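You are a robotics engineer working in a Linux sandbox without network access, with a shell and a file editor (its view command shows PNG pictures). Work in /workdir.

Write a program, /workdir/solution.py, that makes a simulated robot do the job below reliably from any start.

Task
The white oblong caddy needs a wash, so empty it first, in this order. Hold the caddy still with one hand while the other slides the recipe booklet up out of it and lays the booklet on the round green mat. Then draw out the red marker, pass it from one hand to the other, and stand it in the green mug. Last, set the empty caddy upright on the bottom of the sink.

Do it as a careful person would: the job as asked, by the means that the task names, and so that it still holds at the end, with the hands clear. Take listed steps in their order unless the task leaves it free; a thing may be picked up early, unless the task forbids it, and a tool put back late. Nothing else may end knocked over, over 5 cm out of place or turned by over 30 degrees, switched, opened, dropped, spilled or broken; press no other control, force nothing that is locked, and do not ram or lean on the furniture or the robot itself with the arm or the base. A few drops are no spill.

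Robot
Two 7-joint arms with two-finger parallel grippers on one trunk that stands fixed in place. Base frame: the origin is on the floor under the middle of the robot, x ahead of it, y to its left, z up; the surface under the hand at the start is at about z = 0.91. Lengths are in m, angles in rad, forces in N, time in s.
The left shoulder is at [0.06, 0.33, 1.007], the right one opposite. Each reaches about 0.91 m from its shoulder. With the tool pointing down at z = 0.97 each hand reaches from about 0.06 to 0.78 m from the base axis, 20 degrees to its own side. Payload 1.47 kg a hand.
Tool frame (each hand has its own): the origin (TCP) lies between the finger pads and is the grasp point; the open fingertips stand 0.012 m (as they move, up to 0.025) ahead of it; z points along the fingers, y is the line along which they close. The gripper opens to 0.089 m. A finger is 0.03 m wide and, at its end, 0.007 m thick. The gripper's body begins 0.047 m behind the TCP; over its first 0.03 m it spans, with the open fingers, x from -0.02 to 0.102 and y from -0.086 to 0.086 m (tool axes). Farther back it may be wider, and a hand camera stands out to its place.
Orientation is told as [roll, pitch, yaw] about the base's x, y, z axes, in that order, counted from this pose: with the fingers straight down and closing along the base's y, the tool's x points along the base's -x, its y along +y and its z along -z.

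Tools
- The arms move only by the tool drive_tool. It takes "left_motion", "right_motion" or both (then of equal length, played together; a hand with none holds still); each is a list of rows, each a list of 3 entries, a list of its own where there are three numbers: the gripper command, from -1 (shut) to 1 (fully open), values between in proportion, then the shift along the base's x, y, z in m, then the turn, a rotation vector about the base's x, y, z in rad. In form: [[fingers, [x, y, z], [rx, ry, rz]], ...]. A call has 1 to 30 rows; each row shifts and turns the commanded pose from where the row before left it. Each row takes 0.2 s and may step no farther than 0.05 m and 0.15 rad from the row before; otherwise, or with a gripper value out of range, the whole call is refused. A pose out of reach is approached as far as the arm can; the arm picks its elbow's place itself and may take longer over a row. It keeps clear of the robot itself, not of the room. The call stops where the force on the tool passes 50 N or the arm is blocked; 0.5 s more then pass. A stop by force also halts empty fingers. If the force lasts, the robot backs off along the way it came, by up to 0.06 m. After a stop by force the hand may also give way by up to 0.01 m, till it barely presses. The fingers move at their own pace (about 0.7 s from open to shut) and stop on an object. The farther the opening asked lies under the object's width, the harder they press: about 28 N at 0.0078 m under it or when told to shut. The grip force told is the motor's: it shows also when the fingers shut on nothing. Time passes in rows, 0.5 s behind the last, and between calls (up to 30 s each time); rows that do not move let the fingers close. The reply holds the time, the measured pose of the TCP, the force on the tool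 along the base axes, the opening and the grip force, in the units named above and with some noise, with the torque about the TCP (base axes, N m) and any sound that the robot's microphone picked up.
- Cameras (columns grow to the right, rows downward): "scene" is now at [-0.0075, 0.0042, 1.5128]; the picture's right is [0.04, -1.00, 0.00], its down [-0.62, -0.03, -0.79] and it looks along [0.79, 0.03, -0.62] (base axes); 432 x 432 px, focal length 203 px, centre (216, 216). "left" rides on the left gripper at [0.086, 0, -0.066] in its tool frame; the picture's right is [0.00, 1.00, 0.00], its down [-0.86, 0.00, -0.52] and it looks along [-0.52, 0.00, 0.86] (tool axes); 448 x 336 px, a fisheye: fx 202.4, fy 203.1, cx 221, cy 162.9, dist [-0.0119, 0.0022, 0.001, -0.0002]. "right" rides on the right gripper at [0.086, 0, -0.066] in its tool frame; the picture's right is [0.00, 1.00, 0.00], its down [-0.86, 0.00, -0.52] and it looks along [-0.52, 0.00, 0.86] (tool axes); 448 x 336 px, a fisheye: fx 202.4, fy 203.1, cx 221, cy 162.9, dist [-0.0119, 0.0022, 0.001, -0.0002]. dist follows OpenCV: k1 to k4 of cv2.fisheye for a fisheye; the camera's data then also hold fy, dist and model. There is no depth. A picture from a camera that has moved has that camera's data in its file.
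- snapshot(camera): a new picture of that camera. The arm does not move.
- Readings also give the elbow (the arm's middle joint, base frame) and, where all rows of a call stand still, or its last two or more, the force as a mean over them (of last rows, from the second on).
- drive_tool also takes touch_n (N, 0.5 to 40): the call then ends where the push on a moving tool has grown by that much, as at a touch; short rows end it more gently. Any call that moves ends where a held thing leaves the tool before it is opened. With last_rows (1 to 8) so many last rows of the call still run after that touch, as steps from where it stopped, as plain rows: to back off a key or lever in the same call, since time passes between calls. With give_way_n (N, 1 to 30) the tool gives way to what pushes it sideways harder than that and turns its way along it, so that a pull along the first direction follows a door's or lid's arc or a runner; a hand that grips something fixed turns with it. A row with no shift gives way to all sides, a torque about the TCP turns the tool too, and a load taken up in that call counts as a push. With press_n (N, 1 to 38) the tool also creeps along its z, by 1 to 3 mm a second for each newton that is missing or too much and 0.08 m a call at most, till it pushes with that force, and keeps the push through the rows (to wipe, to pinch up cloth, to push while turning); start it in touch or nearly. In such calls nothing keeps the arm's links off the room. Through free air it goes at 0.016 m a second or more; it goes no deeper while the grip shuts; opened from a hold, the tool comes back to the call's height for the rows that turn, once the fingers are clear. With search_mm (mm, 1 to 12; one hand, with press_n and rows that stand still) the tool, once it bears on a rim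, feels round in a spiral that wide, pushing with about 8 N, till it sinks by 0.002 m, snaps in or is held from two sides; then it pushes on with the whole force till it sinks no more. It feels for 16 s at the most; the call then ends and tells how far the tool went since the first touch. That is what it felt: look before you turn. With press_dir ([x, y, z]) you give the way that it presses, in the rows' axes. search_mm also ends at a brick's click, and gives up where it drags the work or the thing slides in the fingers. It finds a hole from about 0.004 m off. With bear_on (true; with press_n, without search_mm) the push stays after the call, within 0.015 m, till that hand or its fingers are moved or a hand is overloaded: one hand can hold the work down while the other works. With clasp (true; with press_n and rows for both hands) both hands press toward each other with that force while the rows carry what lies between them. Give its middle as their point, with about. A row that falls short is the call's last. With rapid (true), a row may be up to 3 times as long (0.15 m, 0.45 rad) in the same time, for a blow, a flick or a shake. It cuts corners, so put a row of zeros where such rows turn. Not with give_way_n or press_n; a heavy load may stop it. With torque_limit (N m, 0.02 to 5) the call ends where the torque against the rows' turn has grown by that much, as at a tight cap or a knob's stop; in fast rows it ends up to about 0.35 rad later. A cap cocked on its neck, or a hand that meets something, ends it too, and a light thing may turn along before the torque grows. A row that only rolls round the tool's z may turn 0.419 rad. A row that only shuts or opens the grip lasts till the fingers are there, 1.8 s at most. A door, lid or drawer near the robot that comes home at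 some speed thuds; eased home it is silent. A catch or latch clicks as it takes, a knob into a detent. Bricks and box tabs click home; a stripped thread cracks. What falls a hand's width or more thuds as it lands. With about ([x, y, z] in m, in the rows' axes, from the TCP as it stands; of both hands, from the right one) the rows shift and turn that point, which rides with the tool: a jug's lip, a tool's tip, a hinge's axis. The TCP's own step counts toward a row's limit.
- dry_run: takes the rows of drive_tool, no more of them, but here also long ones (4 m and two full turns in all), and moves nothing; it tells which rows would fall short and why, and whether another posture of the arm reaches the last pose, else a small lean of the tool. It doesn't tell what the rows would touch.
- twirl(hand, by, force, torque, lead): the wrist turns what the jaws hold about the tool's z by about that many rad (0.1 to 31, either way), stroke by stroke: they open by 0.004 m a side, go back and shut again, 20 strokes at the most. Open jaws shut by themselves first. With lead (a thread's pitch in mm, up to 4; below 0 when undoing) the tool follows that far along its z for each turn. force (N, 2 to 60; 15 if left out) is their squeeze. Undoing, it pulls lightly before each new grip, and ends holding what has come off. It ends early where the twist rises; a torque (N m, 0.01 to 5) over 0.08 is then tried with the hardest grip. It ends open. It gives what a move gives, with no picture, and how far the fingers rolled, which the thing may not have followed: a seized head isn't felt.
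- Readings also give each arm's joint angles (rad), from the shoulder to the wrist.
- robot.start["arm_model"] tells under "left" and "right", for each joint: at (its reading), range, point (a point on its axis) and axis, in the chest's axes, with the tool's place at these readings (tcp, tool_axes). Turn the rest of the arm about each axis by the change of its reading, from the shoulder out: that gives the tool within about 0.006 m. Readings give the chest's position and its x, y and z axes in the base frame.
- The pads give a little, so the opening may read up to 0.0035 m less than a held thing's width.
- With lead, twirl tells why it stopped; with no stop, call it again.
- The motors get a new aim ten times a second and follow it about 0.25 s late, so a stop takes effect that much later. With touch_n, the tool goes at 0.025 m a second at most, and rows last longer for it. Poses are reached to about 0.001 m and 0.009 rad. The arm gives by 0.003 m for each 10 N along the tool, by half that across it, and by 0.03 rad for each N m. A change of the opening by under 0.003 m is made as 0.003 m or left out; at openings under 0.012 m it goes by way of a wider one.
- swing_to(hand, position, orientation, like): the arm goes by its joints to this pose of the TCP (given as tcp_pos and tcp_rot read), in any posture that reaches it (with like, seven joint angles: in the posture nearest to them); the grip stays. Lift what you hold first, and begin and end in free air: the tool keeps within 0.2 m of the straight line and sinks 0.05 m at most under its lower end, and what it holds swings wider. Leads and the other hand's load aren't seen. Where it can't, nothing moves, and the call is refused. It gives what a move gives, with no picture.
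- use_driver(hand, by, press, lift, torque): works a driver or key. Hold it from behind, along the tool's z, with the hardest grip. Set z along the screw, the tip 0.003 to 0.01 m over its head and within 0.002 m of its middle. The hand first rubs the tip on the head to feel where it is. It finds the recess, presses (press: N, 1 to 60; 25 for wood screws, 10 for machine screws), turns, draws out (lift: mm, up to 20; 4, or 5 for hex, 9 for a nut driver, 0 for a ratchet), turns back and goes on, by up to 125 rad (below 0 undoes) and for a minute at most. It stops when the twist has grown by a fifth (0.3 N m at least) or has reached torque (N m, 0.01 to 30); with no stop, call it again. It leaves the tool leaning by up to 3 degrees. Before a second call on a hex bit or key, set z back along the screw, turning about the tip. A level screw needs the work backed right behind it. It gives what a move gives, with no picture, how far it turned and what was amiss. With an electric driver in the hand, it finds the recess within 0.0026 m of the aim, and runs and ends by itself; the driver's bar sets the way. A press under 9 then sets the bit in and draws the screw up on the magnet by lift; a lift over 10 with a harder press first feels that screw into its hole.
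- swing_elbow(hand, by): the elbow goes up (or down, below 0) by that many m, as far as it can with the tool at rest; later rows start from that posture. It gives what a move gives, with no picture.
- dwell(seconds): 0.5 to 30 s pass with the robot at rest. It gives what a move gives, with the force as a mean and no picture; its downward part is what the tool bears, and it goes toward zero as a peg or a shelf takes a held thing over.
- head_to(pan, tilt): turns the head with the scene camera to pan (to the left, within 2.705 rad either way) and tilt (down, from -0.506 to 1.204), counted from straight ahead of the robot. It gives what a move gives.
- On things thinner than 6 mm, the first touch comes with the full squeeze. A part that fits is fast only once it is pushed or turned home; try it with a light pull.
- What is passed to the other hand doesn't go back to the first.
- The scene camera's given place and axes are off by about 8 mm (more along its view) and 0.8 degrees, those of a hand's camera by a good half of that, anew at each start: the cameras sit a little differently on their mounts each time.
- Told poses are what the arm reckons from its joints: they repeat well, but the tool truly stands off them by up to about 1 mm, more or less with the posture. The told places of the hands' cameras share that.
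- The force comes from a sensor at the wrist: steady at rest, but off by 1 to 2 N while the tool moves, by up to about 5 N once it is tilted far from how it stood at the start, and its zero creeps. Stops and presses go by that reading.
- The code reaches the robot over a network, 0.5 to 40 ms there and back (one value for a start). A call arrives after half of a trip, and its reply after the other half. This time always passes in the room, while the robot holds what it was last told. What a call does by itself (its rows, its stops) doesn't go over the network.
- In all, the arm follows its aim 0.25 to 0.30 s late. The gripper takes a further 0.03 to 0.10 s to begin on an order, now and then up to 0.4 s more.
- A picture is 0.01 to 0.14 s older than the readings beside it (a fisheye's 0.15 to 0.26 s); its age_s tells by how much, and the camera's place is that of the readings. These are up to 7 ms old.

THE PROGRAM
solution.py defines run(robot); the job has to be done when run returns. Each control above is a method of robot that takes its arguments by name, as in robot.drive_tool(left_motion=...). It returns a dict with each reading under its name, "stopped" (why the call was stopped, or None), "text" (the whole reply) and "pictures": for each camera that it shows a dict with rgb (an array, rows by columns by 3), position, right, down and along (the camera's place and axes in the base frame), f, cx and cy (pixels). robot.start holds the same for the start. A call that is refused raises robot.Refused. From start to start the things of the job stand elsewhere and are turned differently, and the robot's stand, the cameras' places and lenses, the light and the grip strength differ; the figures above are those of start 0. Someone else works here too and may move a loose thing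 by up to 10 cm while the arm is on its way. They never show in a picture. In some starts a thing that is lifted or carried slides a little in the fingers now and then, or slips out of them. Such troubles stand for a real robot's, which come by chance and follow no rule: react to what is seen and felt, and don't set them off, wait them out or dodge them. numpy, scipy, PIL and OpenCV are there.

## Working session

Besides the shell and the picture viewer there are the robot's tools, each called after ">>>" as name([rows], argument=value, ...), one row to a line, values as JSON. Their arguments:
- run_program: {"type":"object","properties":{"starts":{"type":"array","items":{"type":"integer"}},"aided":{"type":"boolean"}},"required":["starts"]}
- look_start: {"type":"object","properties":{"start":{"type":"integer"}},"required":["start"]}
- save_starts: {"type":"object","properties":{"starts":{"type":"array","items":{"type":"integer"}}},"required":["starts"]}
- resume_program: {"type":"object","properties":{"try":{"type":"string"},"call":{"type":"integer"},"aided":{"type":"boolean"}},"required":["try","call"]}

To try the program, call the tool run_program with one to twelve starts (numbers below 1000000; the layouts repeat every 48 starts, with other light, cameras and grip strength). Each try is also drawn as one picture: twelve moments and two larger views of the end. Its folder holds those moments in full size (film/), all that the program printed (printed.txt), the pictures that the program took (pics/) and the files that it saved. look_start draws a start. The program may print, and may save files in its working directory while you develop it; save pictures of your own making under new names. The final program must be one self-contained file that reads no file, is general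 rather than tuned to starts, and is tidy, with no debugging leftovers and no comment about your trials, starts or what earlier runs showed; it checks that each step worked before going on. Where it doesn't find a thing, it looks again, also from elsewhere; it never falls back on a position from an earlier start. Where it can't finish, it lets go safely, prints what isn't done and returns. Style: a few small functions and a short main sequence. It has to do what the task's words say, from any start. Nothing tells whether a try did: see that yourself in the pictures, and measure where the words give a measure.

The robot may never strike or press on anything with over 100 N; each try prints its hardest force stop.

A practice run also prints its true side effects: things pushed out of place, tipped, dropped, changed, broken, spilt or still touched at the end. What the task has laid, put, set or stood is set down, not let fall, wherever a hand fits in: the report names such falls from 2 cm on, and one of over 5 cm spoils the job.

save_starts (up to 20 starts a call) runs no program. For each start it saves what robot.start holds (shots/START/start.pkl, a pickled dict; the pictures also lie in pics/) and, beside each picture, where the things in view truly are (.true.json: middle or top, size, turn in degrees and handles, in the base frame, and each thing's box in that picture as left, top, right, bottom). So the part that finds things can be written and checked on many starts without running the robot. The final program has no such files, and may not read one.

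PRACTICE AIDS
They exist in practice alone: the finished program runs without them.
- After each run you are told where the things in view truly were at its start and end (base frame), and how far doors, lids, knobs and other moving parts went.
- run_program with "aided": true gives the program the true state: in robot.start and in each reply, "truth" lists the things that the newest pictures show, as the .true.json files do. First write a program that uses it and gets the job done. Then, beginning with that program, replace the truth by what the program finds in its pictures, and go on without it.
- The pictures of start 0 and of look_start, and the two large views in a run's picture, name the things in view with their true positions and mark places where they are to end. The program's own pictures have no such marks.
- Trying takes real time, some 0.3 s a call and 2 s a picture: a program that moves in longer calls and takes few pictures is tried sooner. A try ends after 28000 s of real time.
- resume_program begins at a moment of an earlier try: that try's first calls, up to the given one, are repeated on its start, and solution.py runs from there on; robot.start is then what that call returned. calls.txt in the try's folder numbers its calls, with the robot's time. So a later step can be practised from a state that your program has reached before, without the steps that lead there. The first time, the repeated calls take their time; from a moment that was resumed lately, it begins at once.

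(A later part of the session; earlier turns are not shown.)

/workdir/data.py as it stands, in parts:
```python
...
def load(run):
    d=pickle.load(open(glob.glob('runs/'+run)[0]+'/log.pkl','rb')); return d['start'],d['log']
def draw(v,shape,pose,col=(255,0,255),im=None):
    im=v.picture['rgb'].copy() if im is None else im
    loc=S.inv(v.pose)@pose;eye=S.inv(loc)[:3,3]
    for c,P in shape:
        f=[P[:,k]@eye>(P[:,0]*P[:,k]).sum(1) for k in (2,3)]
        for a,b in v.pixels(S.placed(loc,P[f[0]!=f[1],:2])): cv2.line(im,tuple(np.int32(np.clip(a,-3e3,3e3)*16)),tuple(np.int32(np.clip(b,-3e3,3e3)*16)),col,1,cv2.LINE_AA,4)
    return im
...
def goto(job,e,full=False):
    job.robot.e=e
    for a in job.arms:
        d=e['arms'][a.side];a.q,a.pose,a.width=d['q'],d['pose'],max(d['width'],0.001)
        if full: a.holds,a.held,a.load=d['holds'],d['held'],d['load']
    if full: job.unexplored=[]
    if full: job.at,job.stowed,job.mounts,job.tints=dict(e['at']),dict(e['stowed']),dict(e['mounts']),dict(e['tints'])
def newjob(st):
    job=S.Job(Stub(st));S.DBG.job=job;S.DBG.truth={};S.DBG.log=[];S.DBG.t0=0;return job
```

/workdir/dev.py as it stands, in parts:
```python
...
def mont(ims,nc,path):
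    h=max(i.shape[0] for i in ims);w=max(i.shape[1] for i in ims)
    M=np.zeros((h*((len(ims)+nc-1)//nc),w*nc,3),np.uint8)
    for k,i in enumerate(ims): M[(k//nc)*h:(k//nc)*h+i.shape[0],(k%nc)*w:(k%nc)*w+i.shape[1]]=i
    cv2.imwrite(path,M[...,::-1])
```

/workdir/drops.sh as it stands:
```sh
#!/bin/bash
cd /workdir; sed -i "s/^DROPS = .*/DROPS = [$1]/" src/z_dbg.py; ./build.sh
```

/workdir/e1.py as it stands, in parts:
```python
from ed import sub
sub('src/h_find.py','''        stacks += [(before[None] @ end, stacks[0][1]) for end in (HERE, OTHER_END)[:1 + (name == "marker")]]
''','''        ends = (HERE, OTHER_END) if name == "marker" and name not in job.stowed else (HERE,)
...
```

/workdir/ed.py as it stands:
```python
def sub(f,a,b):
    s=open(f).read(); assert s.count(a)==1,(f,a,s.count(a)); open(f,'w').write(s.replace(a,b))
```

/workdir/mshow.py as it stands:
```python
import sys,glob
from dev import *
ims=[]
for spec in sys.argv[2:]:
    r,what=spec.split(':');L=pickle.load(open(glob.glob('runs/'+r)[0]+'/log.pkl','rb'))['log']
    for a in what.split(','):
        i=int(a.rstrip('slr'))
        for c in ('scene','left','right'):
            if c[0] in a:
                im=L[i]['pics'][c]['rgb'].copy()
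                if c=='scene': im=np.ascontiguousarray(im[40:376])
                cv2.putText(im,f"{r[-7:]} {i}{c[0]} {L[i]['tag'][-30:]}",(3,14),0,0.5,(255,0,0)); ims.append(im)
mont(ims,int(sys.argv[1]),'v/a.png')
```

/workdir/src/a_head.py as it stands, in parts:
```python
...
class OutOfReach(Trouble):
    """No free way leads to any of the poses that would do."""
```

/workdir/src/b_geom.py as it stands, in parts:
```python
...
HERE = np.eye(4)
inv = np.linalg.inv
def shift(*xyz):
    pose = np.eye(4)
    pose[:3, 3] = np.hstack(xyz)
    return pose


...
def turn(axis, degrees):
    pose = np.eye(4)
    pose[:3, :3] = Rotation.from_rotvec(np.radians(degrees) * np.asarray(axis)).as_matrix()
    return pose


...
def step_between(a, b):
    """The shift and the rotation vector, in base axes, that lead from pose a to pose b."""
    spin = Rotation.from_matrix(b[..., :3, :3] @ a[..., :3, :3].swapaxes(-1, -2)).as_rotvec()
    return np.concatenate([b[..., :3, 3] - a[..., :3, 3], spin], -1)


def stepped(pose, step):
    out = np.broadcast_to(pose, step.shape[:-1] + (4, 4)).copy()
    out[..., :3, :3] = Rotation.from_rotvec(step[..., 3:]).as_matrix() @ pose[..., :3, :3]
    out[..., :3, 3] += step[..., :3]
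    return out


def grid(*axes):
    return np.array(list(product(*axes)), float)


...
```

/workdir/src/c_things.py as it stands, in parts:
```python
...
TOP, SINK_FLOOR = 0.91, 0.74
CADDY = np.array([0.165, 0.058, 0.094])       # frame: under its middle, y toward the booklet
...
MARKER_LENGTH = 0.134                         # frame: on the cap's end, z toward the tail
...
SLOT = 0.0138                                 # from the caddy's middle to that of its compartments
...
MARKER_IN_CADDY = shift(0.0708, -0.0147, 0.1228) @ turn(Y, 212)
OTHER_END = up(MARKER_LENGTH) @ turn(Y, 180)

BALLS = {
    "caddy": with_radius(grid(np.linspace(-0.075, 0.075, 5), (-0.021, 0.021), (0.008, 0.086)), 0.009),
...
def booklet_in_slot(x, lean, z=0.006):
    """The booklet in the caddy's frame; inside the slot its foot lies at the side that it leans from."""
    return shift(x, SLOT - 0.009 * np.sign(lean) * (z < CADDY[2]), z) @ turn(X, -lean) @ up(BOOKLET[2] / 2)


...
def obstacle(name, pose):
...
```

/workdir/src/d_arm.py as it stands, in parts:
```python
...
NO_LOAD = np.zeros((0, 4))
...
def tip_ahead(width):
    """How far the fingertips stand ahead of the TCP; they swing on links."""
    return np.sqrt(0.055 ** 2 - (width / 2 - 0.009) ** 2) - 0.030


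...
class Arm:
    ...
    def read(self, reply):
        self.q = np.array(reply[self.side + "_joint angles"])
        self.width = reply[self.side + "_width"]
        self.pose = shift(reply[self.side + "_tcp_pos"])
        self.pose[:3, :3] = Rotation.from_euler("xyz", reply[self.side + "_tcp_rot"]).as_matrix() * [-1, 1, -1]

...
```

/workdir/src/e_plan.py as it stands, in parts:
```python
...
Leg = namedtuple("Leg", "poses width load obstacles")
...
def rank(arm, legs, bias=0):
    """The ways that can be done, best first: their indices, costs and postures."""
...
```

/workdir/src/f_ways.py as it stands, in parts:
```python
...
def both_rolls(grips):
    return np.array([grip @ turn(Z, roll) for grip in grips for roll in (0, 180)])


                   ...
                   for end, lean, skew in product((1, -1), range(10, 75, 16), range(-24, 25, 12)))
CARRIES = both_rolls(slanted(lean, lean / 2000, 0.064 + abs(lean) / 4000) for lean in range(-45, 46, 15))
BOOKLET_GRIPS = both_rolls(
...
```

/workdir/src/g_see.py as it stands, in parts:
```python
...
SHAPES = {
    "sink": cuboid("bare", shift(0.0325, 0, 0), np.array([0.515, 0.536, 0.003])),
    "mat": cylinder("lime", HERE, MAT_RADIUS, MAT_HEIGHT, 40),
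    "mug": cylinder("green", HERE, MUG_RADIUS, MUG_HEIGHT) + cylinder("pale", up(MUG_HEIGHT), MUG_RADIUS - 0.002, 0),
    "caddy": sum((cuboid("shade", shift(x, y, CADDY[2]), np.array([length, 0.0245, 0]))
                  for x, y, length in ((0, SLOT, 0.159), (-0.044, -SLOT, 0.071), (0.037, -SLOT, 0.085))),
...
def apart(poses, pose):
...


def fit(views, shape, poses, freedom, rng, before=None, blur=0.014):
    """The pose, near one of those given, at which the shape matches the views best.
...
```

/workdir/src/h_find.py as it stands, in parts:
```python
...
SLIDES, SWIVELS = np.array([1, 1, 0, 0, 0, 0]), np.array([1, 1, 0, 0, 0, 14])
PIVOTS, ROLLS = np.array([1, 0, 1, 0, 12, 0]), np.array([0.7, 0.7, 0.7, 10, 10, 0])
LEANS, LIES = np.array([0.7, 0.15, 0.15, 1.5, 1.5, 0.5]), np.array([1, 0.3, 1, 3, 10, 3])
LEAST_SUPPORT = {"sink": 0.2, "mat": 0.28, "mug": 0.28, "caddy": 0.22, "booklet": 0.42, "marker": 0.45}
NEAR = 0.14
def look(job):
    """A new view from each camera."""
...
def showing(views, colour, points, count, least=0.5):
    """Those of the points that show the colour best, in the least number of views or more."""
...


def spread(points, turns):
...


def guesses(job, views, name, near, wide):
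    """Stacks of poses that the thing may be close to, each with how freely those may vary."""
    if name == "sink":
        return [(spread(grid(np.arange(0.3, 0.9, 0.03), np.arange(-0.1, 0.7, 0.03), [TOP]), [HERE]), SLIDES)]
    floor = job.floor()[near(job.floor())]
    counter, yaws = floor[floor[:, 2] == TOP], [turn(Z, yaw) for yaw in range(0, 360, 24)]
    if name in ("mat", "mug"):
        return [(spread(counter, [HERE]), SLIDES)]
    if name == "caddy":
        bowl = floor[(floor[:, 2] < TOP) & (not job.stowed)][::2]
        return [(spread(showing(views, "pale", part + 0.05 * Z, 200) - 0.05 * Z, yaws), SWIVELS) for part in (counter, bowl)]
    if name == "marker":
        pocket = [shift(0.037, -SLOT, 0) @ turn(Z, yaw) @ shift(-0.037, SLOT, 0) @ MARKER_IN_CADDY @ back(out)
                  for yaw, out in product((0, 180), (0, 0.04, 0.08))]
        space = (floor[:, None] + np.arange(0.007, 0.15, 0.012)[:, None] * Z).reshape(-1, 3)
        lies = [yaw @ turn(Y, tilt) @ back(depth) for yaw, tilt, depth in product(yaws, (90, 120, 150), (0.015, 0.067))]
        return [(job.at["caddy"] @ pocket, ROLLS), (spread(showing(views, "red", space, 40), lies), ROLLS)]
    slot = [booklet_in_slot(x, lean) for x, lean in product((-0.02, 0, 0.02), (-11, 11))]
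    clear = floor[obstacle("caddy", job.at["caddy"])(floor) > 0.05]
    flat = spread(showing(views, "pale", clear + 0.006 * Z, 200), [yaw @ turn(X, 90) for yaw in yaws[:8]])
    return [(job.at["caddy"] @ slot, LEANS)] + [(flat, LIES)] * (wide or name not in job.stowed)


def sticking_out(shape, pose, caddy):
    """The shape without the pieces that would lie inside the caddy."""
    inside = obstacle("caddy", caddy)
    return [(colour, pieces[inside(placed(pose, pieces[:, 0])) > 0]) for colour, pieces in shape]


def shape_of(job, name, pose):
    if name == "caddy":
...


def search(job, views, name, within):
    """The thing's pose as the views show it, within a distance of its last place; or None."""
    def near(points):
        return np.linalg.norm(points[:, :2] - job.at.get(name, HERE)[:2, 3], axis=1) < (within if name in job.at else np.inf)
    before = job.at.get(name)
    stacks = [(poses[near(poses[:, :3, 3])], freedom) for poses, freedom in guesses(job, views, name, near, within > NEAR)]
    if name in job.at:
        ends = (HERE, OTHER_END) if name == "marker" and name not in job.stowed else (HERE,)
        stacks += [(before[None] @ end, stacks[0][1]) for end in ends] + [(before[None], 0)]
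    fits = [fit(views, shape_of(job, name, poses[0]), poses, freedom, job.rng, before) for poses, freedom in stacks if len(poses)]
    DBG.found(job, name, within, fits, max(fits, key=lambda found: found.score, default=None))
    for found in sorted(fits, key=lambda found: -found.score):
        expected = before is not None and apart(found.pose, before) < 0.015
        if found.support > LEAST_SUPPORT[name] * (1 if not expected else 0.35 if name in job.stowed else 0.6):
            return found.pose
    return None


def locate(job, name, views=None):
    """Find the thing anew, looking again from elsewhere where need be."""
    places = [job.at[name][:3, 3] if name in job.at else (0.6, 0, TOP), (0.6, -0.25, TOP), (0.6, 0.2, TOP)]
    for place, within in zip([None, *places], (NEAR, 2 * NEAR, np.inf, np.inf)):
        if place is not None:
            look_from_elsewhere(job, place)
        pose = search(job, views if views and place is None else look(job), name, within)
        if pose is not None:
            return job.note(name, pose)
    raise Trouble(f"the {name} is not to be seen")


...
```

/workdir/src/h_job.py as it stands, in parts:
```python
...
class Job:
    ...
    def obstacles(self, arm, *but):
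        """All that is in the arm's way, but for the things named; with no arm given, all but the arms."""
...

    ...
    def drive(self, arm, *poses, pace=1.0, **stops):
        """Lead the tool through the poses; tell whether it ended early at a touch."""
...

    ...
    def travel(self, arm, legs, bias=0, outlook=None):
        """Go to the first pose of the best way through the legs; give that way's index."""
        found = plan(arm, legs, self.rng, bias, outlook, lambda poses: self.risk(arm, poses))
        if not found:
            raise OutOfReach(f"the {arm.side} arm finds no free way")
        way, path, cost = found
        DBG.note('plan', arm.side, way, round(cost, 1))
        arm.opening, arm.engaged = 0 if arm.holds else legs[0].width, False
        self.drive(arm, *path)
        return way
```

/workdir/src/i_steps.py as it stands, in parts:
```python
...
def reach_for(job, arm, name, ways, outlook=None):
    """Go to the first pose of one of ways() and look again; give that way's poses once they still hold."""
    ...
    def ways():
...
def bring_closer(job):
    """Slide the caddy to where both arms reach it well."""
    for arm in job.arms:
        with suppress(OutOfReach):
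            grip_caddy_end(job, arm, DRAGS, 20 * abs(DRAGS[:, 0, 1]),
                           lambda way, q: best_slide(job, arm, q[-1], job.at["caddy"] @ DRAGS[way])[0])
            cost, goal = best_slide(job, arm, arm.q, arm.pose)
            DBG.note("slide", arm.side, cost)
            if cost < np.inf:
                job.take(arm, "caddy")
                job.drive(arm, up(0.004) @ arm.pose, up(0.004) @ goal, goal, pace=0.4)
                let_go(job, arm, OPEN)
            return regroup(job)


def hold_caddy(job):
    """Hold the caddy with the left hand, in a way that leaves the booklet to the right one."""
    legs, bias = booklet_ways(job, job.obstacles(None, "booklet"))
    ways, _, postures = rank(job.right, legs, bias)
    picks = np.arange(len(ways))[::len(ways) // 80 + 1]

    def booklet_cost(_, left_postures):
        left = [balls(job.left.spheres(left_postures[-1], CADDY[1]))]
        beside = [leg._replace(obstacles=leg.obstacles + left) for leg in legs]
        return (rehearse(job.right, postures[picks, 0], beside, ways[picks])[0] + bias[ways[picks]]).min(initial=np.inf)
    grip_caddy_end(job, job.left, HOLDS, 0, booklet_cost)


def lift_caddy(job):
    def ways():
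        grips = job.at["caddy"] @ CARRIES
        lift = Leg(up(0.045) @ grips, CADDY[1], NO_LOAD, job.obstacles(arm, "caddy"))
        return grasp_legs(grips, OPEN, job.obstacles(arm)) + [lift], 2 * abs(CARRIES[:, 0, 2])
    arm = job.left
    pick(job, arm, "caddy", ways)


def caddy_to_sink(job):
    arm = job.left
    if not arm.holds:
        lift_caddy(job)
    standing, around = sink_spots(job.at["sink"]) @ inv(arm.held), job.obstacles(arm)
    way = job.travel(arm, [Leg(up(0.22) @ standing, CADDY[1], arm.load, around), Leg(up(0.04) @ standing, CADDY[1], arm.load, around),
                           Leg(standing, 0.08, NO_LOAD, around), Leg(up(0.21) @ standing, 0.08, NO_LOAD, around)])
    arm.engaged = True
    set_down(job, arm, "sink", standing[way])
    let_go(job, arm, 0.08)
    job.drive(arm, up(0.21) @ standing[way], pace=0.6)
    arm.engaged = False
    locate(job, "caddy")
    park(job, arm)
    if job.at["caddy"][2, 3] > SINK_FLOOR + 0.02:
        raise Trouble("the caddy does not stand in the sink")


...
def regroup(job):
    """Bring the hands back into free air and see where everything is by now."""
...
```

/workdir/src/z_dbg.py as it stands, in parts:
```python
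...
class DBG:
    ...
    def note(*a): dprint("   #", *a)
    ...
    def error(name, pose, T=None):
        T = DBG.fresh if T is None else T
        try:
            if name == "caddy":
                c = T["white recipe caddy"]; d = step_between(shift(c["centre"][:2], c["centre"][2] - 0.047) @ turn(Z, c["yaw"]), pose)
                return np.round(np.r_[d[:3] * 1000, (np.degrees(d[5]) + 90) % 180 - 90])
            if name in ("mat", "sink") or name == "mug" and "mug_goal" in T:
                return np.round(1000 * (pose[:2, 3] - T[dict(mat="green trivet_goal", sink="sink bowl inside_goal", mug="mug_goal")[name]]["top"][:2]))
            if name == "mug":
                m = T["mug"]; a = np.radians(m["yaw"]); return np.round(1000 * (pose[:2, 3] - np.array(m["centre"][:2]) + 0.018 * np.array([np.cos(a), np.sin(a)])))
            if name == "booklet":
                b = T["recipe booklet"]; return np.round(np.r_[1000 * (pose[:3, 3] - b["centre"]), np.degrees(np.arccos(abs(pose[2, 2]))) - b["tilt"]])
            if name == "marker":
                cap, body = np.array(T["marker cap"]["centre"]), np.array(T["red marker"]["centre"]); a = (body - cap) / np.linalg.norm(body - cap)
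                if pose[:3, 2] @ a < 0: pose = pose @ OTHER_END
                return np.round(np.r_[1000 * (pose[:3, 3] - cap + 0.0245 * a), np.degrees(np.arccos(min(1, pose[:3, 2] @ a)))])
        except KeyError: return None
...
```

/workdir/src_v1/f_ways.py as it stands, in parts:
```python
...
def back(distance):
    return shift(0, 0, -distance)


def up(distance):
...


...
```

>>> run_program(starts=[64,145,147,149,151,154,157,159,162,163,166,168], aided=true)

```text
start 64: the program ran to its end; ended at 75 s after 36 calls; force stops 0; side effects: none; picture: runs/016_start64/film.png
truly, at the start (base frame, m): white recipe caddy middle [0.756, -0.047, 0.957], turned 87.0 degrees; recipe booklet middle [0.732, -0.058, 1.017], turned 87.0 degrees; green trivet top [0.518, -0.35, 0.916], turned 90.0 degrees; mug top [0.732, -0.228, 0.917], turned -134.0 degrees; sink bowl inside top [0.502, 0.325, 0.74], turned -90.0 degrees; tap spout middle [0.659, 0.325, 1.182], turned to 0.0 degrees (shut 0.0, open 60.0); silicone trivet middle [0.518, -0.35, 0.913], turned 90.0 degrees; tap lever middle [0.737, 0.265, 0.982], turned to -0.0 degrees (shut 0.0, open 40.0)
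truly, at the end (base frame, m): white recipe caddy middle [0.756, -0.047, 0.957], turned 87.0 degrees; recipe booklet middle [0.732, -0.058, 1.017], turned 87.0 degrees; green trivet top [0.518, -0.35, 0.916], turned 90.0 degrees; mug top [0.732, -0.228, 0.917], turned -134.0 degrees; sink bowl inside top [0.502, 0.325, 0.74], turned -90.0 degrees; tap spout middle [0.659, 0.325, 1.182], turned to 0.0 degrees (shut 0.0, open 60.0); silicone trivet middle [0.518, -0.35, 0.913], turned 90.0 degrees
truly, parts that move: tap spout turns from 0 (shut) to 60 (open) degrees: 0 at the start, 0 to 0 on the way, 0 at the end; tap lever turns from 0 (shut) to 40 (open) degrees: -0 at the start, -0 to -0 on the way, -0 at the end
Trying again: the left arm finds no free way
Trying again: the left arm finds no free way
Trying again: the left arm finds no free way
Trying again: the left arm finds no free way
Trying again: the left arm finds no free way
Not done, since the left arm finds no free way: lay the booklet on the mat, stand the marker in the mug, set the caddy in the sink

start 145: the program ran to its end; ended at 522 s after 202 calls; force stops 0; side effects: caddy tipped; picture: runs/016_start145/film.png
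truly, at the start (base frame, m): white recipe caddy middle [0.457, 0.006, 0.957], turned 119.0 degrees; recipe booklet middle [0.442, -0.016, 1.017], turned 119.0 degrees; green trivet top [0.488, -0.25, 0.916], turned 90.0 degrees; mug top [0.725, -0.074, 0.917], turned -54.0 degrees; sink bowl inside top [0.702, 0.425, 0.74], turned -90.0 degrees; marker cap middle [0.442, 0.064, 1.012], turned 119.0 degrees; silicone trivet middle [0.488, -0.25, 0.913], turned 90.0 degrees; mug middle [0.736, -0.088, 0.957], turned -54.0 degrees
truly, at the end (base frame, m): white recipe caddy middle [0.59, 0.14, 0.942], turned 146.0 degrees; recipe booklet middle [0.483, -0.246, 0.919], turned 26.0 degrees; green trivet top [0.488, -0.25, 0.916], turned 90.0 degrees; red marker middle [0.726, -0.073, 0.968], turned -114.0 degrees; mug top [0.725, -0.074, 0.917], turned -54.0 degrees; sink bowl inside top [0.702, 0.425, 0.74], turned -90.0 degrees; silicone trivet middle [0.488, -0.25, 0.913], turned 90.0 degrees
truly, parts that move: tap spout turns from 0 (shut) to 60 (open) degrees: 0 at the start, 0 to 0 on the way, 0 at the end; tap lever turns from 0 (shut) to 40 (open) degrees: -0 at the start, -0 to -0 on the way, -0 at the end
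Trying again: the caddy slipped out of the left hand
Trying again: the left arm finds no free way
Trying again: the left arm finds no free way
Trying again: the left hand missed the caddy
Trying again: the left hand missed the caddy
Not done, since the left hand missed the caddy: set the caddy in the sink

start 147: the program ran to its end; ended at 229 s after 105 calls; force stops 0; side effects: none; picture: runs/016_start147/film.png
truly, at the start (base frame, m): white recipe caddy middle [0.351, 0.011, 0.957], turned 174.0 degrees; recipe booklet middle [0.361, -0.014, 1.017], turned 174.0 degrees; green trivet top [0.391, -0.3, 0.916], turned 90.0 degrees; mug top [0.532, -0.149, 0.917], turned 87.0 degrees; sink bowl inside top [0.602, 0.375, 0.74], turned -90.0 degrees; marker cap middle [0.295, 0.031, 1.012], turned 175.0 degrees; mug middle [0.533, -0.131, 0.957], turned 87.0 degrees; silicone trivet middle [0.391, -0.3, 0.913], turned 90.0 degrees
truly, at the end (base frame, m): white recipe caddy middle [0.56, 0.294, 0.787], turned 180.0 degrees; recipe booklet middle [0.385, -0.293, 0.919], turned 16.0 degrees; green trivet top [0.391, -0.3, 0.916], turned 90.0 degrees; sink bowl inside top [0.602, 0.375, 0.74], turned -90.0 degrees; marker cap middle [0.531, -0.153, 1.027], turned -104.0 degrees; silicone trivet middle [0.391, -0.3, 0.913], turned 90.0 degrees; mug middle [0.533, -0.131, 0.957], turned 87.0 degrees
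truly, parts that move: tap spout turns from 0 (shut) to 60 (open) degrees: 0 at the start, 0 to 0 on the way, 0 at the end; tap lever turns from 0 (shut) to 40 (open) degrees: -0 at the start, -0 to -0 on the way, -0 at the end; right sink counter sink cupboard door turns from 0 (shut) to 94 (open) degrees: 0 at the start, 0 to 0 on the way, 0 at the end

start 149: the program ran to its end; ended at 220 s after 102 calls; force stops 0; side effects: none; picture: runs/016_start149/film.png
truly, at the start (base frame, m): white recipe caddy middle [0.397, -0.026, 0.957], turned -58.0 degrees; recipe booklet middle [0.411, -0.003, 1.017], turned -58.0 degrees; green trivet top [0.402, -0.25, 0.916], turned 90.0 degrees; red marker middle [0.398, -0.056, 0.962], turned -58.0 degrees; sink bowl inside top [0.602, 0.425, 0.74], turned -90.0 degrees; marker cap middle [0.415, -0.083, 1.012], turned -58.0 degrees; silicone trivet middle [0.402, -0.25, 0.913], turned 90.0 degrees; mug middle [0.617, -0.021, 0.957], turned 113.0 degrees
truly, at the end (base frame, m): white recipe caddy middle [0.553, 0.344, 0.787], turned -15.0 degrees; recipe booklet middle [0.399, -0.245, 0.919], turned -118.0 degrees; green trivet top [0.402, -0.25, 0.916], turned 90.0 degrees; sink bowl inside top [0.602, 0.425, 0.74], turned -90.0 degrees; silicone trivet middle [0.402, -0.25, 0.913], turned 90.0 degrees; marker cap middle [0.626, -0.042, 1.027], turned -77.0 degrees
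truly, parts that move: tap spout turns from 0 (shut) to 60 (open) degrees: 0 at the start, 0 to 0 on the way, 0 at the end; tap lever turns from 0 (shut) to 40 (open) degrees: -0 at the start, -0 to -0 on the way, -0 at the end; right sink counter sink cupboard door turns from 0 (shut) to 94 (open) degrees: 0 at the start, 0 to 0 on the way, 0 at the end

start 151: the program ran to its end; ended at 302 s after 125 calls; force stops 0; side effects: none; picture: runs/016_start151/film.png
truly, at the start (base frame, m): white recipe caddy middle [0.719, -0.059, 0.957], turned 125.0 degrees; recipe booklet middle [0.707, -0.082, 1.017], turned 125.0 degrees; green trivet top [0.734, -0.35, 0.916], turned 90.0 degrees; mug top [0.91, -0.27, 0.917], turned -80.0 degrees; sink bowl inside top [0.702, 0.325, 0.74], turned -90.0 degrees; marker cap middle [0.698, -0.003, 1.012], turned 125.0 degrees
truly, at the end (base frame, m): white recipe caddy middle [0.659, 0.238, 0.787], turned 165.0 degrees; recipe booklet middle [0.746, -0.354, 0.919], turned 64.0 degrees; green trivet top [0.734, -0.35, 0.916], turned 90.0 degrees; mug top [0.91, -0.27, 0.917], turned -80.0 degrees; sink bowl inside top [0.702, 0.325, 0.74], turned -90.0 degrees
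truly, parts that move: tap lever turns from 0 (shut) to 40 (open) degrees: -0 at the start, -0 to -0 on the way, -0 at the end; tap spout turns from 0 (shut) to 60 (open) degrees: 0 at the start, 0 to 0 on the way, 0 at the end; right sink counter sink cupboard door turns from 0 (shut) to 94 (open) degrees: 0 at the start, 0 to 0 on the way, 0 at the end
Trying again: the left arm finds no free way

start 154: the program ran to its end; ended at 220 s after 103 calls; force stops 0; side effects: none; picture: runs/016_start154/film.png
truly, at the start (base frame, m): white recipe caddy middle [0.476, -0.157, 0.957], turned 112.0 degrees; recipe booklet middle [0.459, -0.177, 1.017], turned 112.0 degrees; green trivet top [0.531, -0.35, 0.916], turned 90.0 degrees; mug top [0.718, -0.375, 0.917], turned -115.0 degrees; sink bowl inside top [0.602, 0.325, 0.74], turned -90.0 degrees; marker cap middle [0.469, -0.098, 1.012], turned 112.0 degrees; silicone trivet middle [0.531, -0.35, 0.913], turned 90.0 degrees
truly, at the end (base frame, m): white recipe caddy middle [0.559, 0.245, 0.787], turned 166.0 degrees; recipe booklet middle [0.525, -0.357, 0.919], turned -41.0 degrees; green trivet top [0.531, -0.35, 0.916], turned 90.0 degrees; mug top [0.718, -0.375, 0.917], turned -115.0 degrees; sink bowl inside top [0.602, 0.325, 0.74], turned -90.0 degrees; tap spout middle [0.759, 0.325, 1.182], turned to 0.0 degrees (shut 0.0, open 60.0); silicone trivet middle [0.531, -0.35, 0.913], turned 90.0 degrees
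truly, parts that move: tap spout turns from 0 (shut) to 60 (open) degrees: 0 at the start, 0 to 0 on the way, 0 at the end; tap lever turns from 0 (shut) to 40 (open) degrees: -0 at the start, -0 to -0 on the way, -0 at the end; right sink counter sink cupboard door turns from 0 (shut) to 94 (open) degrees: 0 at the start, 0 to 0 on the way, 0 at the end

start 157: the program ran to its end; ended at 220 s after 103 calls; force stops 0; side effects: none; picture: runs/016_start157/film.png
truly, at the start (base frame, m): white recipe caddy middle [0.414, -0.04, 0.957], turned -164.0 degrees; recipe booklet middle [0.432, -0.059, 1.017], turned -164.0 degrees; green trivet top [0.534, -0.35, 0.916], turned 90.0 degrees; mug top [0.723, -0.013, 0.917], turned 87.0 degrees; sink bowl inside top [0.652, 0.325, 0.74], turned -90.0 degrees; marker cap middle [0.354, -0.042, 1.012], turned -164.0 degrees; silicone trivet middle [0.534, -0.35, 0.913], turned 90.0 degrees
truly, at the end (base frame, m): white recipe caddy middle [0.609, 0.241, 0.787], turned -45.0 degrees; recipe booklet middle [0.532, -0.341, 0.919], turned 166.0 degrees; green trivet top [0.534, -0.35, 0.916], turned 90.0 degrees; mug top [0.723, -0.013, 0.917], turned 87.0 degrees; sink bowl inside top [0.652, 0.325, 0.74], turned -90.0 degrees; silicone trivet middle [0.534, -0.35, 0.913], turned 90.0 degrees
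truly, parts that move: tap spout turns from 0 (shut) to 60 (open) degrees: 0 at the start, 0 to 0 on the way, 0 at the end; tap lever turns from 0 (shut) to 40 (open) degrees: -0 at the start, -0 to -0 on the way, -0 at the end; right sink counter sink cupboard door turns from 0 (shut) to 94 (open) degrees: 0 at the start, 0 to 0 on the way, 0 at the end

start 159: the program ran to its end; ended at 226 s after 103 calls; force stops 0; side effects: none; picture: runs/016_start159/film.png
truly, at the start (base frame, m): white recipe caddy middle [0.53, -0.015, 0.957], turned 160.0 degrees; recipe booklet middle [0.533, -0.041, 1.017], turned 160.0 degrees; green trivet top [0.592, -0.35, 0.916], turned 90.0 degrees; mug top [0.769, -0.093, 0.917], turned -177.0 degrees; sink bowl inside top [0.602, 0.325, 0.74], turned -90.0 degrees; marker cap middle [0.481, 0.019, 1.012], turned 160.0 degrees
truly, at the end (base frame, m): white recipe caddy middle [0.556, 0.243, 0.787], turned 180.0 degrees; recipe booklet middle [0.599, -0.342, 0.919], turned -12.0 degrees; green trivet top [0.592, -0.35, 0.916], turned 90.0 degrees; mug top [0.769, -0.093, 0.917], turned -177.0 degrees; sink bowl inside top [0.602, 0.325, 0.74], turned -90.0 degrees; tap spout middle [0.759, 0.325, 1.182], turned to 0.0 degrees (shut 0.0, open 60.0)
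truly, parts that move: tap lever turns from 0 (shut) to 40 (open) degrees: -0 at the start, -0 to -0 on the way, -0 at the end; tap spout turns from 0 (shut) to 60 (open) degrees: 0 at the start, 0 to 0 on the way, 0 at the end; right sink counter sink cupboard door turns from 0 (shut) to 94 (open) degrees: 0 at the start, 0 to 0 on the way, 0 at the end

start 162: the program ran to its end; ended at 222 s after 102 calls; force stops 0; side effects: none; picture: runs/016_start162/film.png
truly, at the start (base frame, m): white recipe caddy middle [0.447, -0.059, 0.957], turned 122.0 degrees; recipe booklet middle [0.433, -0.081, 1.017], turned 122.0 degrees; green trivet top [0.606, -0.35, 0.916], turned 90.0 degrees; mug top [0.692, -0.14, 0.917], turned -136.0 degrees; sink bowl inside top [0.652, 0.325, 0.74], turned -90.0 degrees; marker cap middle [0.429, -0.002, 1.012], turned 122.0 degrees; silicone trivet middle [0.606, -0.35, 0.913], turned 90.0 degrees; mug middle [0.679, -0.152, 0.957], turned -136.0 degrees
truly, at the end (base frame, m): white recipe caddy middle [0.609, 0.241, 0.787], turned 166.0 degrees; recipe booklet middle [0.611, -0.357, 0.919], turned 48.0 degrees; green trivet top [0.606, -0.35, 0.916], turned 90.0 degrees; red marker middle [0.701, -0.13, 0.966], turned -137.0 degrees; sink bowl inside top [0.652, 0.325, 0.74], turned -90.0 degrees
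truly, parts that move: tap spout turns from 0 (shut) to 60 (open) degrees: 0 at the start, 0 to 0 on the way, 0 at the end; tap lever turns from 0 (shut) to 40 (open) degrees: -0 at the start, -0 to -0 on the way, -0 at the end; right sink counter sink cupboard door turns from 0 (shut) to 94 (open) degrees: 0 at the start, 0 to 0 on the way, 0 at the end

start 163: the program ran to its end; ended at 217 s after 101 calls; force stops 0; side effects: none; picture: runs/016_start163/film.png
truly, at the start (base frame, m): white recipe caddy middle [0.459, 0.005, 0.957], turned -122.0 degrees; recipe booklet middle [0.485, 0.003, 1.017], turned -122.0 degrees; green trivet top [0.631, -0.3, 0.916], turned 90.0 degrees; mug top [0.865, -0.186, 0.917], turned -138.0 degrees; sink bowl inside top [0.652, 0.375, 0.74], turned -90.0 degrees; marker cap middle [0.416, -0.036, 1.012], turned -122.0 degrees; silicone trivet middle [0.631, -0.3, 0.913], turned 90.0 degrees
truly, at the end (base frame, m): white recipe caddy middle [0.578, 0.293, 0.787], turned -45.0 degrees; recipe booklet middle [0.635, -0.303, 0.919], turned -122.0 degrees; green trivet top [0.631, -0.3, 0.916], turned 90.0 degrees; mug top [0.865, -0.186, 0.917], turned -138.0 degrees; sink bowl inside top [0.652, 0.375, 0.74], turned -90.0 degrees
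truly, parts that move: tap spout turns from 0 (shut) to 60 (open) degrees: 0 at the start, 0 to 0 on the way, 0 at the end; tap lever turns from 0 (shut) to 40 (open) degrees: -0 at the start, -0 to -0 on the way, -0 at the end; right sink counter sink cupboard door turns from 0 (shut) to 94 (open) degrees: 0 at the start, 0 to 0 on the way, 0 at the end

start 166: the program ran to its end; ended at 228 s after 104 calls; force stops 0; side effects: none; picture: runs/016_start166/film.png
truly, at the start (base frame, m): white recipe caddy middle [0.438, -0.116, 0.957], turned -144.0 degrees; recipe booklet middle [0.462, -0.128, 1.017], turned -144.0 degrees; green trivet top [0.558, -0.3, 0.916], turned 90.0 degrees; mug top [0.64, 0.038, 0.917], turned 1.0 degrees; sink bowl inside top [0.652, 0.375, 0.74], turned -90.0 degrees; marker cap middle [0.383, -0.138, 1.012], turned -144.0 degrees; silicone trivet middle [0.558, -0.3, 0.913], turned 90.0 degrees; mug middle [0.658, 0.039, 0.957], turned 1.0 degrees
truly, at the end (base frame, m): white recipe caddy middle [0.603, 0.293, 0.787], turned 0.0 degrees; recipe booklet middle [0.566, -0.293, 0.919], turned 150.0 degrees; green trivet top [0.558, -0.3, 0.916], turned 90.0 degrees; mug top [0.64, 0.038, 0.917], turned 1.0 degrees; sink bowl inside top [0.652, 0.375, 0.74], turned -90.0 degrees; marker cap middle [0.647, 0.072, 1.022], turned -148.0 degrees; silicone trivet middle [0.558, -0.3, 0.913], turned 90.0 degrees
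truly, parts that move: tap spout turns from 0 (shut) to 60 (open) degrees: 0 at the start, 0 to 0 on the way, 0 at the end; tap lever turns from 0 (shut) to 40 (open) degrees: -0 at the start, -0 to -0 on the way, -0 at the end; right sink counter sink cupboard door turns from 0 (shut) to 94 (open) degrees: 0 at the start, 0 to 0 on the way, 0 at the end

start 168: the program ran to its end; ended at 222 s after 103 calls; force stops 0; side effects: none; picture: runs/016_start168/film.png
truly, at the start (base frame, m): white recipe caddy middle [0.379, 0.006, 0.957], turned -9.0 degrees; recipe booklet middle [0.371, 0.031, 1.017], turned -9.0 degrees; green trivet top [0.405, -0.35, 0.916], turned 90.0 degrees; red marker middle [0.403, -0.012, 0.962], turned -9.0 degrees; mug top [0.613, -0.032, 0.917], turned 98.0 degrees; sink bowl inside top [0.602, 0.325, 0.74], turned -90.0 degrees; marker cap middle [0.434, -0.017, 1.012], turned -9.0 degrees; silicone trivet middle [0.405, -0.35, 0.913], turned 90.0 degrees; mug middle [0.611, -0.014, 0.957], turned 98.0 degrees
truly, at the end (base frame, m): white recipe caddy middle [0.553, 0.439, 0.787], turned 90.0 degrees; recipe booklet middle [0.4, -0.341, 0.919], turned 43.0 degrees; green trivet top [0.405, -0.35, 0.916], turned 90.0 degrees; sink bowl inside top [0.602, 0.325, 0.74], turned -90.0 degrees; silicone trivet middle [0.405, -0.35, 0.913], turned 90.0 degrees; tap spout middle [0.759, 0.325, 1.182], turned to 0.0 degrees (shut 0.0, open 60.0); marker cap middle [0.609, 0.002, 1.022], turned -75.0 degrees
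truly, parts that move: tap spout turns from 0 (shut) to 60 (open) degrees: 0 at the start, 0 to 0 on the way, 0 at the end; tap lever turns from 0 (shut) to 40 (open) degrees: -0 at the start, -0 to -0 on the way, -0 at the end; left sink counter sink cupboard door turns from 0 (shut) to 94 (open) degrees: 0 at the start, 0 to 0 on the way, 0 at the end
```

```bash
cd /workdir && python3 summ.py 016 | cut -c1-190 | grep -v "no free way"; grep -B5 -A12 "caddy slipped" runs/016_start145/dbg.txt | cut -c1-260 | sed 's/q=\[[^]]*\]//'; python3 mshow.py 3 016_start145:12slr 016_start64:1slr; grep -A12 "slip\|left the tool" runs/016_start145/calls.txt | head -5 | cut -c1-600
```

```text
016_start64 plans |
016_start145 plans r10 l16 r14 r9 | -4 off11 0 red3.0
     L12 TROUBLE the caddy slipped out of the left hand  <197.8 l n=15  p=[0.597, 0.175, 1.0225] w=0.0 F=[0.0, 0.0, -0.1] q=[0.6, 0.3, -0.3, 1.5, 0.1, 1.4, -0.3] STOP stopped in >
     L13 found caddy 0.14 1:0.14 -35:0.08 -110:0.03 -111:0.02 [0.549 0.15  0.91 ] err [-41.  10.  15.  -3.]
     L14 found caddy 0.28 -25:0.12 -49:0.08 -115:0.09 -219:0.03 [ 0.703 -0.054  0.91 ] err [ 113. -194.   15.  -31.]
     L15 found caddy inf 55:0.20 3:0.13 -92:0.08 -110:0.05 [ 0.478 -0.275  0.91 ] err [-112. -415.   15.  -31.]
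     L16 found caddy inf 21:0.27 -24:0.10 -100:0.08 -150:0.04 [ 0.786 -0.434  0.91 ] err [ 196. -574.   15.   39.]
     L17 found caddy 0.14 -26:0.12 -37:0.09 -40:0.07 [ 0.714 -0.445  0.91 ] err [ 124. -585.   15.   32.]
     L18 found caddy 0.28 22:0.21 -79:0.08 -86:0.07 [ 0.534 -0.284  0.91 ] err [ -56. -424.   15.   68.]
     L19 found caddy inf 113:0.21 22:0.20 -20:0.09 -20:0.09 [ 0.463 -0.247  0.91 ] err [-127. -387.   15.  -34.]
     L20 found caddy inf 65:0.31 -25:0.07 -5:0.07 -5:0.07 [ 0.493 -0.221  0.91 ] err [ -97. -361.   15.  -30.]
     L21 found caddy 0.14 105:0.22 -34:0.09 -52:0.08 [ 0.46  -0.254  0.91 ] err [-130. -394.   15.  -30.]
     L22 found caddy 0.14 73:0.16 71:0.16 9:0.12 [ 0.476 -0.242  0.91 ] err [-114. -382.   15.  -30.]
     L23 found caddy 0.28 119:0.21 119:0.21 96:0.19 [ 0.461 -0.25   0.91 ] err [-129. -390.   15.  -29.]
016_start147 plans r10 l16 r14 | -5 off12 3 red3.0 0
016_start149 plans r18 l15 r12 | -6 off11 1 red3.0 0
016_start151 plans l12 r10 l19 r17 r13 | -7 off12 0 red1.6 0
016_start154 plans r12 l15 r14 r10 | -4 off10 1 red2.9 0
016_start157 plans r11 l15 r13 | -4 off7 2 red2.5 0
016_start159 plans r10 l15 r14 r11 | -4 off9 -1 red2.7 0
016_start162 plans r10 l16 r13 r10 | -4 off3 0 red3.0 0
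016_start163 plans r10 l18 r16 r12 | -3 off4 2 red2.6 0
     L1 found mug 0.14 139:0.53 [ 0.876 -0.19   0.91 ] err [11. -4.]
016_start166 plans r11 l14 r13 r10 | -4 off8 2 red3.0 0
016_start168 plans r11 l15 r14 | -4 off8 -1 red3.0 0
 191.7 l n=1  p=[0.4585, 0.0082, 0.9743] w=0.0588 F=[-0.8, 0.9, 0.0]   
 193.2 l n=5  p=[0.4592, 0.0077, 1.0207] w=0.058 F=[-1.4, 0.6, 2.5]   
   # ways 151 151 2.2
   # plan left 100 3.2
 197.8 l n=15  p=[0.597, 0.175, 1.0225] w=0.0 F=[0.0, 0.0, -0.1]  STOP stopped in row 9 (left hand): the held thing left the tool; the commanded pose is now the  
   # TROUBLE the caddy slipped out of the left hand
 198.9 l n=1  p=[0.5969, 0.1748, 1.0221] w=0.0248 F=[-0.3, -0.2, -0.4]   
 200.9 l n=7  p=[0.598, 0.1762, 1.0924] w=0.0248 F=[-0.1, -0.2, -0.4]   
   # ways 79 79 0.8
   # plan left 1 1.1
 207.6 l n=26  p=[0.3082, 0.239, 1.2954] w=0.0888 F=[0.1, 0.0, -0.6]   
   # ways 82 82 0.1
   # plan right 24 0.2
 209.8 r n=2  p=[0.3267, -0.2399, 1.2904] w=0.0888 F=[-1.0, 0.5, 0.3]   
   look 13 regroup
   found caddy 0.14 1:0.14 -35:0.08 -110:0.03 -111:0.02 [0.549 0.15  0.91 ] err [-41.  10.  15.  -3.]
   # ways 209 209 -13.5
   # plan left 54 -13.3
```

View /workdir/v/a.png

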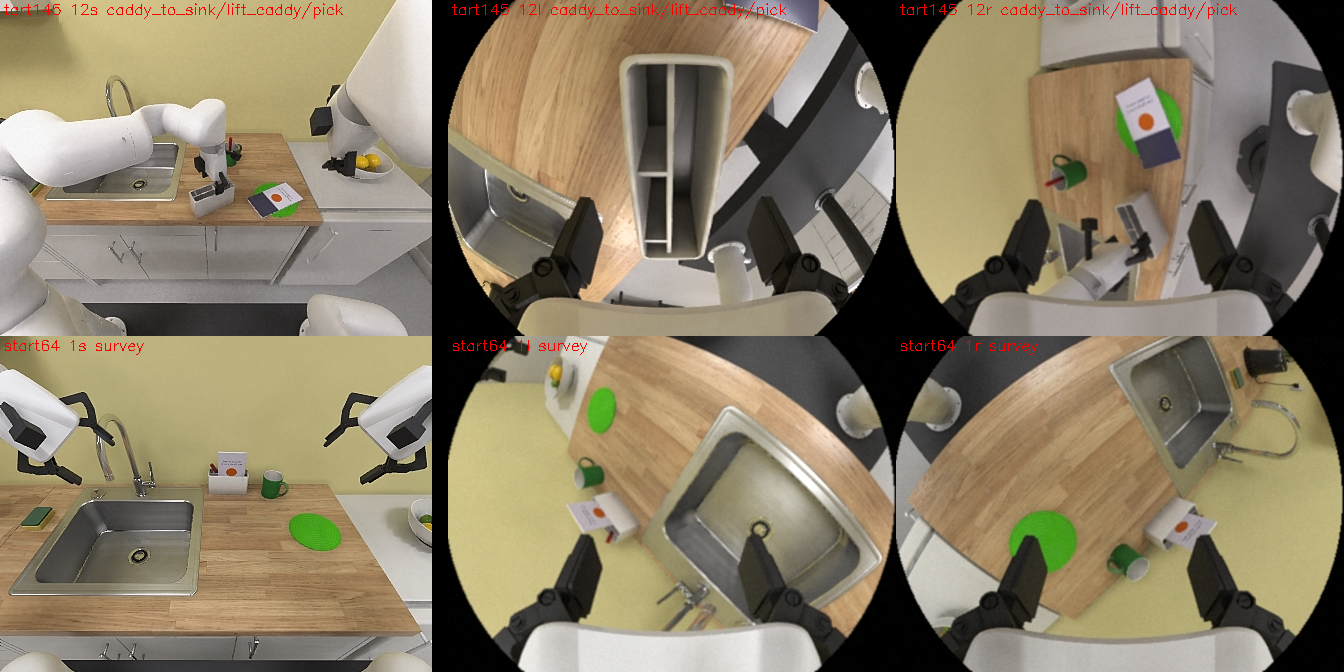

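```bash
cd /workdir && cp -r src src_v2 && python3 - <<'E'
from ed import sub
f='src/h_find.py'
s=open(f).read()
a=s.index('def guesses(');b=s.index('def sticking_out')
s=s[:a]+'''def guesses(job, views, name, near, wide):
    """Stacks of poses that the thing may be close to."""
    if name == "sink":
        return [spread(grid(np.arange(0.3, 0.9, 0.03), np.arange(-0.1, 0.7, 0.03), [TOP]), [HERE])]
    floor = job.floor()[near(job.floor())]
    counter, yaws = floor[floor[:, 2] == TOP], np.array([turn(Z, yaw) for yaw in range(0, 360, 24)])
    if name in ("mat", "mug"):
        return [spread(counter, [HERE])]
    if name == "caddy":
        parts, rests = ([counter], [HERE]) if job.stowed else ([counter, floor[floor[:, 2] < TOP][::2]], [HERE, TOPPLED])
        return [spread(showing(views, "pale", part + 0.05 * Z, 200) - 0.05 * Z, yaws @ rest) for part, rest in product(parts, rests)]
    if name == "marker":
        pocket = [shift(0.037, -SLOT, 0) @ turn(Z, yaw) @ shift(-0.037, SLOT, 0) @ MARKER_IN_CADDY @ back(out)
                  for yaw, out in product((0, 180), (0, 0.04, 0.08))]
        space = (floor[:, None] + np.arange(0.007, 0.15, 0.012)[:, None] * Z).reshape(-1, 3)
        lies = [yaw @ turn(Y, tilt) @ back(depth) for yaw, tilt, depth in product(yaws, (90, 120, 150), (0.015, 0.067))]
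        return [job.at["caddy"] @ pocket, spread(showing(views, "red", space, 40), lies)]
    slot = job.at["caddy"] @ [booklet_in_slot(x, lean) for x, lean in product((-0.02, 0, 0.02), (-11, 11))]
    if name in job.stowed and not wide:
        return [slot]
    clear = floor[obstacle("caddy", job.at["caddy"])(floor) > 0.05]
    return [slot, spread(showing(views, "pale", clear + 0.006 * Z, 200), yaws[:8] @ turn(X, 90))]


def freedom_of(name, pose):
    standing, lying = {"caddy": (SWIVELS, PIVOTS), "booklet": (LEANS, LIES), "marker": (ROLLS, ROLLS)}.get(name, (SLIDES, SLIDES))
    return standing if abs(pose[2, 2]) > 0.5 else lying


'''+s[b:]
a=s.index('    stacks = [(poses[near');b=s.index('    DBG.found(job, name, within')
s=s[:a]+'''    stacks = [poses[near(poses[:, :3, 3])] for poses in guesses(job, views, name, near, within > NEAR)]
    if name in job.at:
        stacks += [before[None], before[None] @ OTHER_END] if name == "marker" and name not in job.stowed else [before[None]]
    stacks = [(poses, freedom_of(name, poses[0])) for poses in stacks if len(poses)] + [(before[None], 0)] * (name in job.at) if before is not None else [(poses, freedom_of(name, poses[0])) for poses in stacks if len(poses)]
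    fits = [fit(views, shape_of(job, name, poses[0]), poses, freedom, job.rng, before) for poses, freedom in stacks]
'''+s[b:]
open(f,'w').write(s)
a=s.index('def search(');b=s.index('def locate(')
s=s[:a]+'''def search(job, views, name, within):
    """The thing's pose as the views show it, within a distance of its last place; or None."""
    def near(points):
        return np.linalg.norm(points[:, :2] - before[:2, 3], axis=1) < (within if name in job.at else np.inf)

    def refined(poses, ease=1):
        return fit(views, shape_of(job, name, poses[0]), poses, ease * freedom_of(name, poses[0]), job.rng, job.at.get(name))
    before = job.at.get(name, HERE)
    stacks = [poses[near(poses[:, :3, 3])] for poses in guesses(job, views, name, near, within > NEAR)]
    fits = [refined(poses) for poses in stacks if len(poses)]
    if name in job.at:
        ends = (HERE, OTHER_END) if name == "marker" and name not in job.stowed else (HERE,)
        fits += [refined(before[None] @ end) for end in ends] + [refined(before[None], 0)]
    DBG.found(job, name, within, fits, max(fits, key=lambda found: found.score, default=None))
    for found in sorted(fits, key=lambda found: -found.score):
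        expected = apart(found.pose, before) < 0.015
        if found.support > LEAST_SUPPORT[name] * (1 if not expected else 0.35 if name in job.stowed else 0.6):
            return found.pose
    return None


'''+s[b:]
open(f,'w').write(s)
sub('src/c_things.py','''OTHER_END = up(MARKER_LENGTH) @ turn(Y, 180)
''','''OTHER_END = up(MARKER_LENGTH) @ turn(Y, 180)
TOPPLED = shift(0, CADDY[2] / 2, CADDY[1] / 2) @ turn(X, 90)
''')
sub('src/f_ways.py','''CARRIES =''','''NUDGES = np.array([shift(end * 0.088, 0, 0.045) @ turn(X, tilt) @ turn(Y, 180 + end * lean) @ turn(Z, roll) @ back(0.025)
                   for end, tilt, lean, roll in product((1, -1), range(-45, 46, 15), (30, 45), range(0, 360, 90))])
HOOKS = both_rolls(shift(x, 0.012, 0.079 + pitch / 20000) @ turn(X, 180 - pitch) @ shift(0, -0.0225, -tip_ahead(0.045))
                   for x, pitch in product((-0.04, 0.04), (35, 45, 55)))
CARRIES =''')
f='src/i_steps.py'
sub(f,'''            return regroup(job)


def hold_caddy''','''            return regroup(job)
    return push_caddy(job, nudge_ways)


def push_caddy(job, ways):
    """Lead a hand through one of ways(), pushing the caddy along with its fingertips."""
    for arm in job.arms:
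        with suppress(OutOfReach):
            job.drive(arm, *reach_for(job, arm, "caddy", lambda: (ways(job, arm), 0)), pace=0.2)
            return regroup(job)
    raise OutOfReach("neither arm reaches the caddy")


def nudge_ways(job, arm):
    """Ways to swing one end of the caddy out from the wall, by pushing on that end at a slant."""
    caddy, around = job.at["caddy"], job.obstacles(arm, "caddy", *job.stowed)
    inward = -np.sign(NUDGES[:, :1, 3]) * np.r_[caddy[:3, 0], 0, 0, 0]
    outward = -np.sign(caddy[0, 1]) * np.r_[caddy[:3, 1], 0, 0, 0]
    first, touch, last = (stepped(caddy @ NUDGES, step) for step in (-0.04 * inward, 0 * inward, 0.03 * inward + 0.04 * outward))
    return [Leg(first, 0.014, NO_LOAD, job.obstacles(arm)), Leg(touch, 0.014, NO_LOAD, around), Leg(last, 0.014, NO_LOAD, around)]


def righting_ways(job, arm):
    """Ways to hook a finger into the toppled caddy's mouth and roll it back onto its base."""
    edge = job.at["caddy"] @ shift(0, -CADDY[1] / 2, 0)
    hooks, around = job.at["caddy"] @ HOOKS, job.obstacles(arm, "caddy")
    swings = [shift(step_between(tip, edge @ turn(X, -angle) @ inv(edge) @ tip)[:3]) @ hooks
              for tip, angle in product([job.at["caddy"] @ shift(0, 0.012, 0.083)], range(0, 81, 16))]
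    return ([Leg(shift(0.05 * edge[:3, 2]) @ hooks, 0.045, NO_LOAD, job.obstacles(arm))]
            + [Leg(poses, 0.045, NO_LOAD, around) for poses in swings])


def hold_caddy''')
sub(f,'''    if not arm.holds:
        lift_caddy(job)
''','''    if not arm.holds:
        if job.at["caddy"][2, 2] < 0.5:
            push_caddy(job, righting_ways)
        lift_caddy(job)
''')
sub(f,'''    if job.at["caddy"][2, 3] > SINK_FLOOR + 0.02:''','''    if job.at["caddy"][2, 3] > SINK_FLOOR + 0.02 or job.at["caddy"][2, 2] < 0.5:''')
sub('src/h_job.py','''        self.drive(arm, *path)
''','''        self.drive(arm, *path, pace=0.4 if arm.holds == "caddy" else 1)
''')
sub('src/z_dbg.py','''c = T["white recipe caddy"]; d =''','''c = T["white recipe caddy"]
                if c.get("tilt", 0) > 45 or pose[2, 2] < 0.5: return np.round(np.r_[1000 * ((pose @ up(0.047))[:3, 3] - c["centre"]), np.degrees(np.arccos(min(1, pose[2, 2]))) - c.get("tilt", 0)])
                d =''')
E
./build.sh; cat > r16.py <<'E'
from data import *
st,L=load('016_start145');job=newjob(st)
goto(job,L[13],True);v=S.look(job);t=time.time()
p=S.search(job,v,'caddy',0.14);print(time.time()-t,L[13]['truth']['white recipe caddy']);print(p.round(3))
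job.note('caddy',p)
print((p@S.HOOKS)[2].round(3))
for arm in job.arms:
    w,c,q=S.rank(arm,S.righting_ways(job,arm));print(arm.side,w,c.round(1))
ims=[draw(x,S.SHAPES['caddy'],p) for x in v];ims[0]=np.ascontiguousarray(ims[0][40:376])
st,L=load('016_start64');job=newjob(st);goto(job,L[2],True)
for arm in job.arms:
    w,c,q=S.rank(arm,S.nudge_ways(job,arm));print(arm.side,w[:10],c.round(1)[:10])
mont(ims,3,'v/a.png')
E
OMP_NUM_THREADS=1 python3 r16.py
```

```text
   look 0 
   found caddy 0.14 1:0.14 146:0.49 -35:0.08 23:0.20 -111:0.03 -111:0.02 [0.567 0.1   0.939] err [ 3. -1. -3.  1.]
3.4837028980255127 {'name': 'white recipe caddy', 'centre': [0.59, 0.14, 0.942], 'size': [0.165, 0.058, 0.094], 'yaw': 146.0, 'tilt': 89, 'foot_top_z': [0.91, 0.973]}
[[-0.826 -0.     0.564  0.567]
 [ 0.564 -0.     0.826  0.1  ]
 [-0.     1.     0.     0.939]
 [ 0.     0.     0.     1.   ]]
[[-0.826  0.399 -0.399  0.646]
 [ 0.564  0.584 -0.584  0.145]
 [-0.    -0.707 -0.707  0.983]
 [ 0.     0.     0.     1.   ]]
left [11 11 10] [2.9 3.  3.5]
right [] []
left [0 0] [7.  8.1]
right [] []
```

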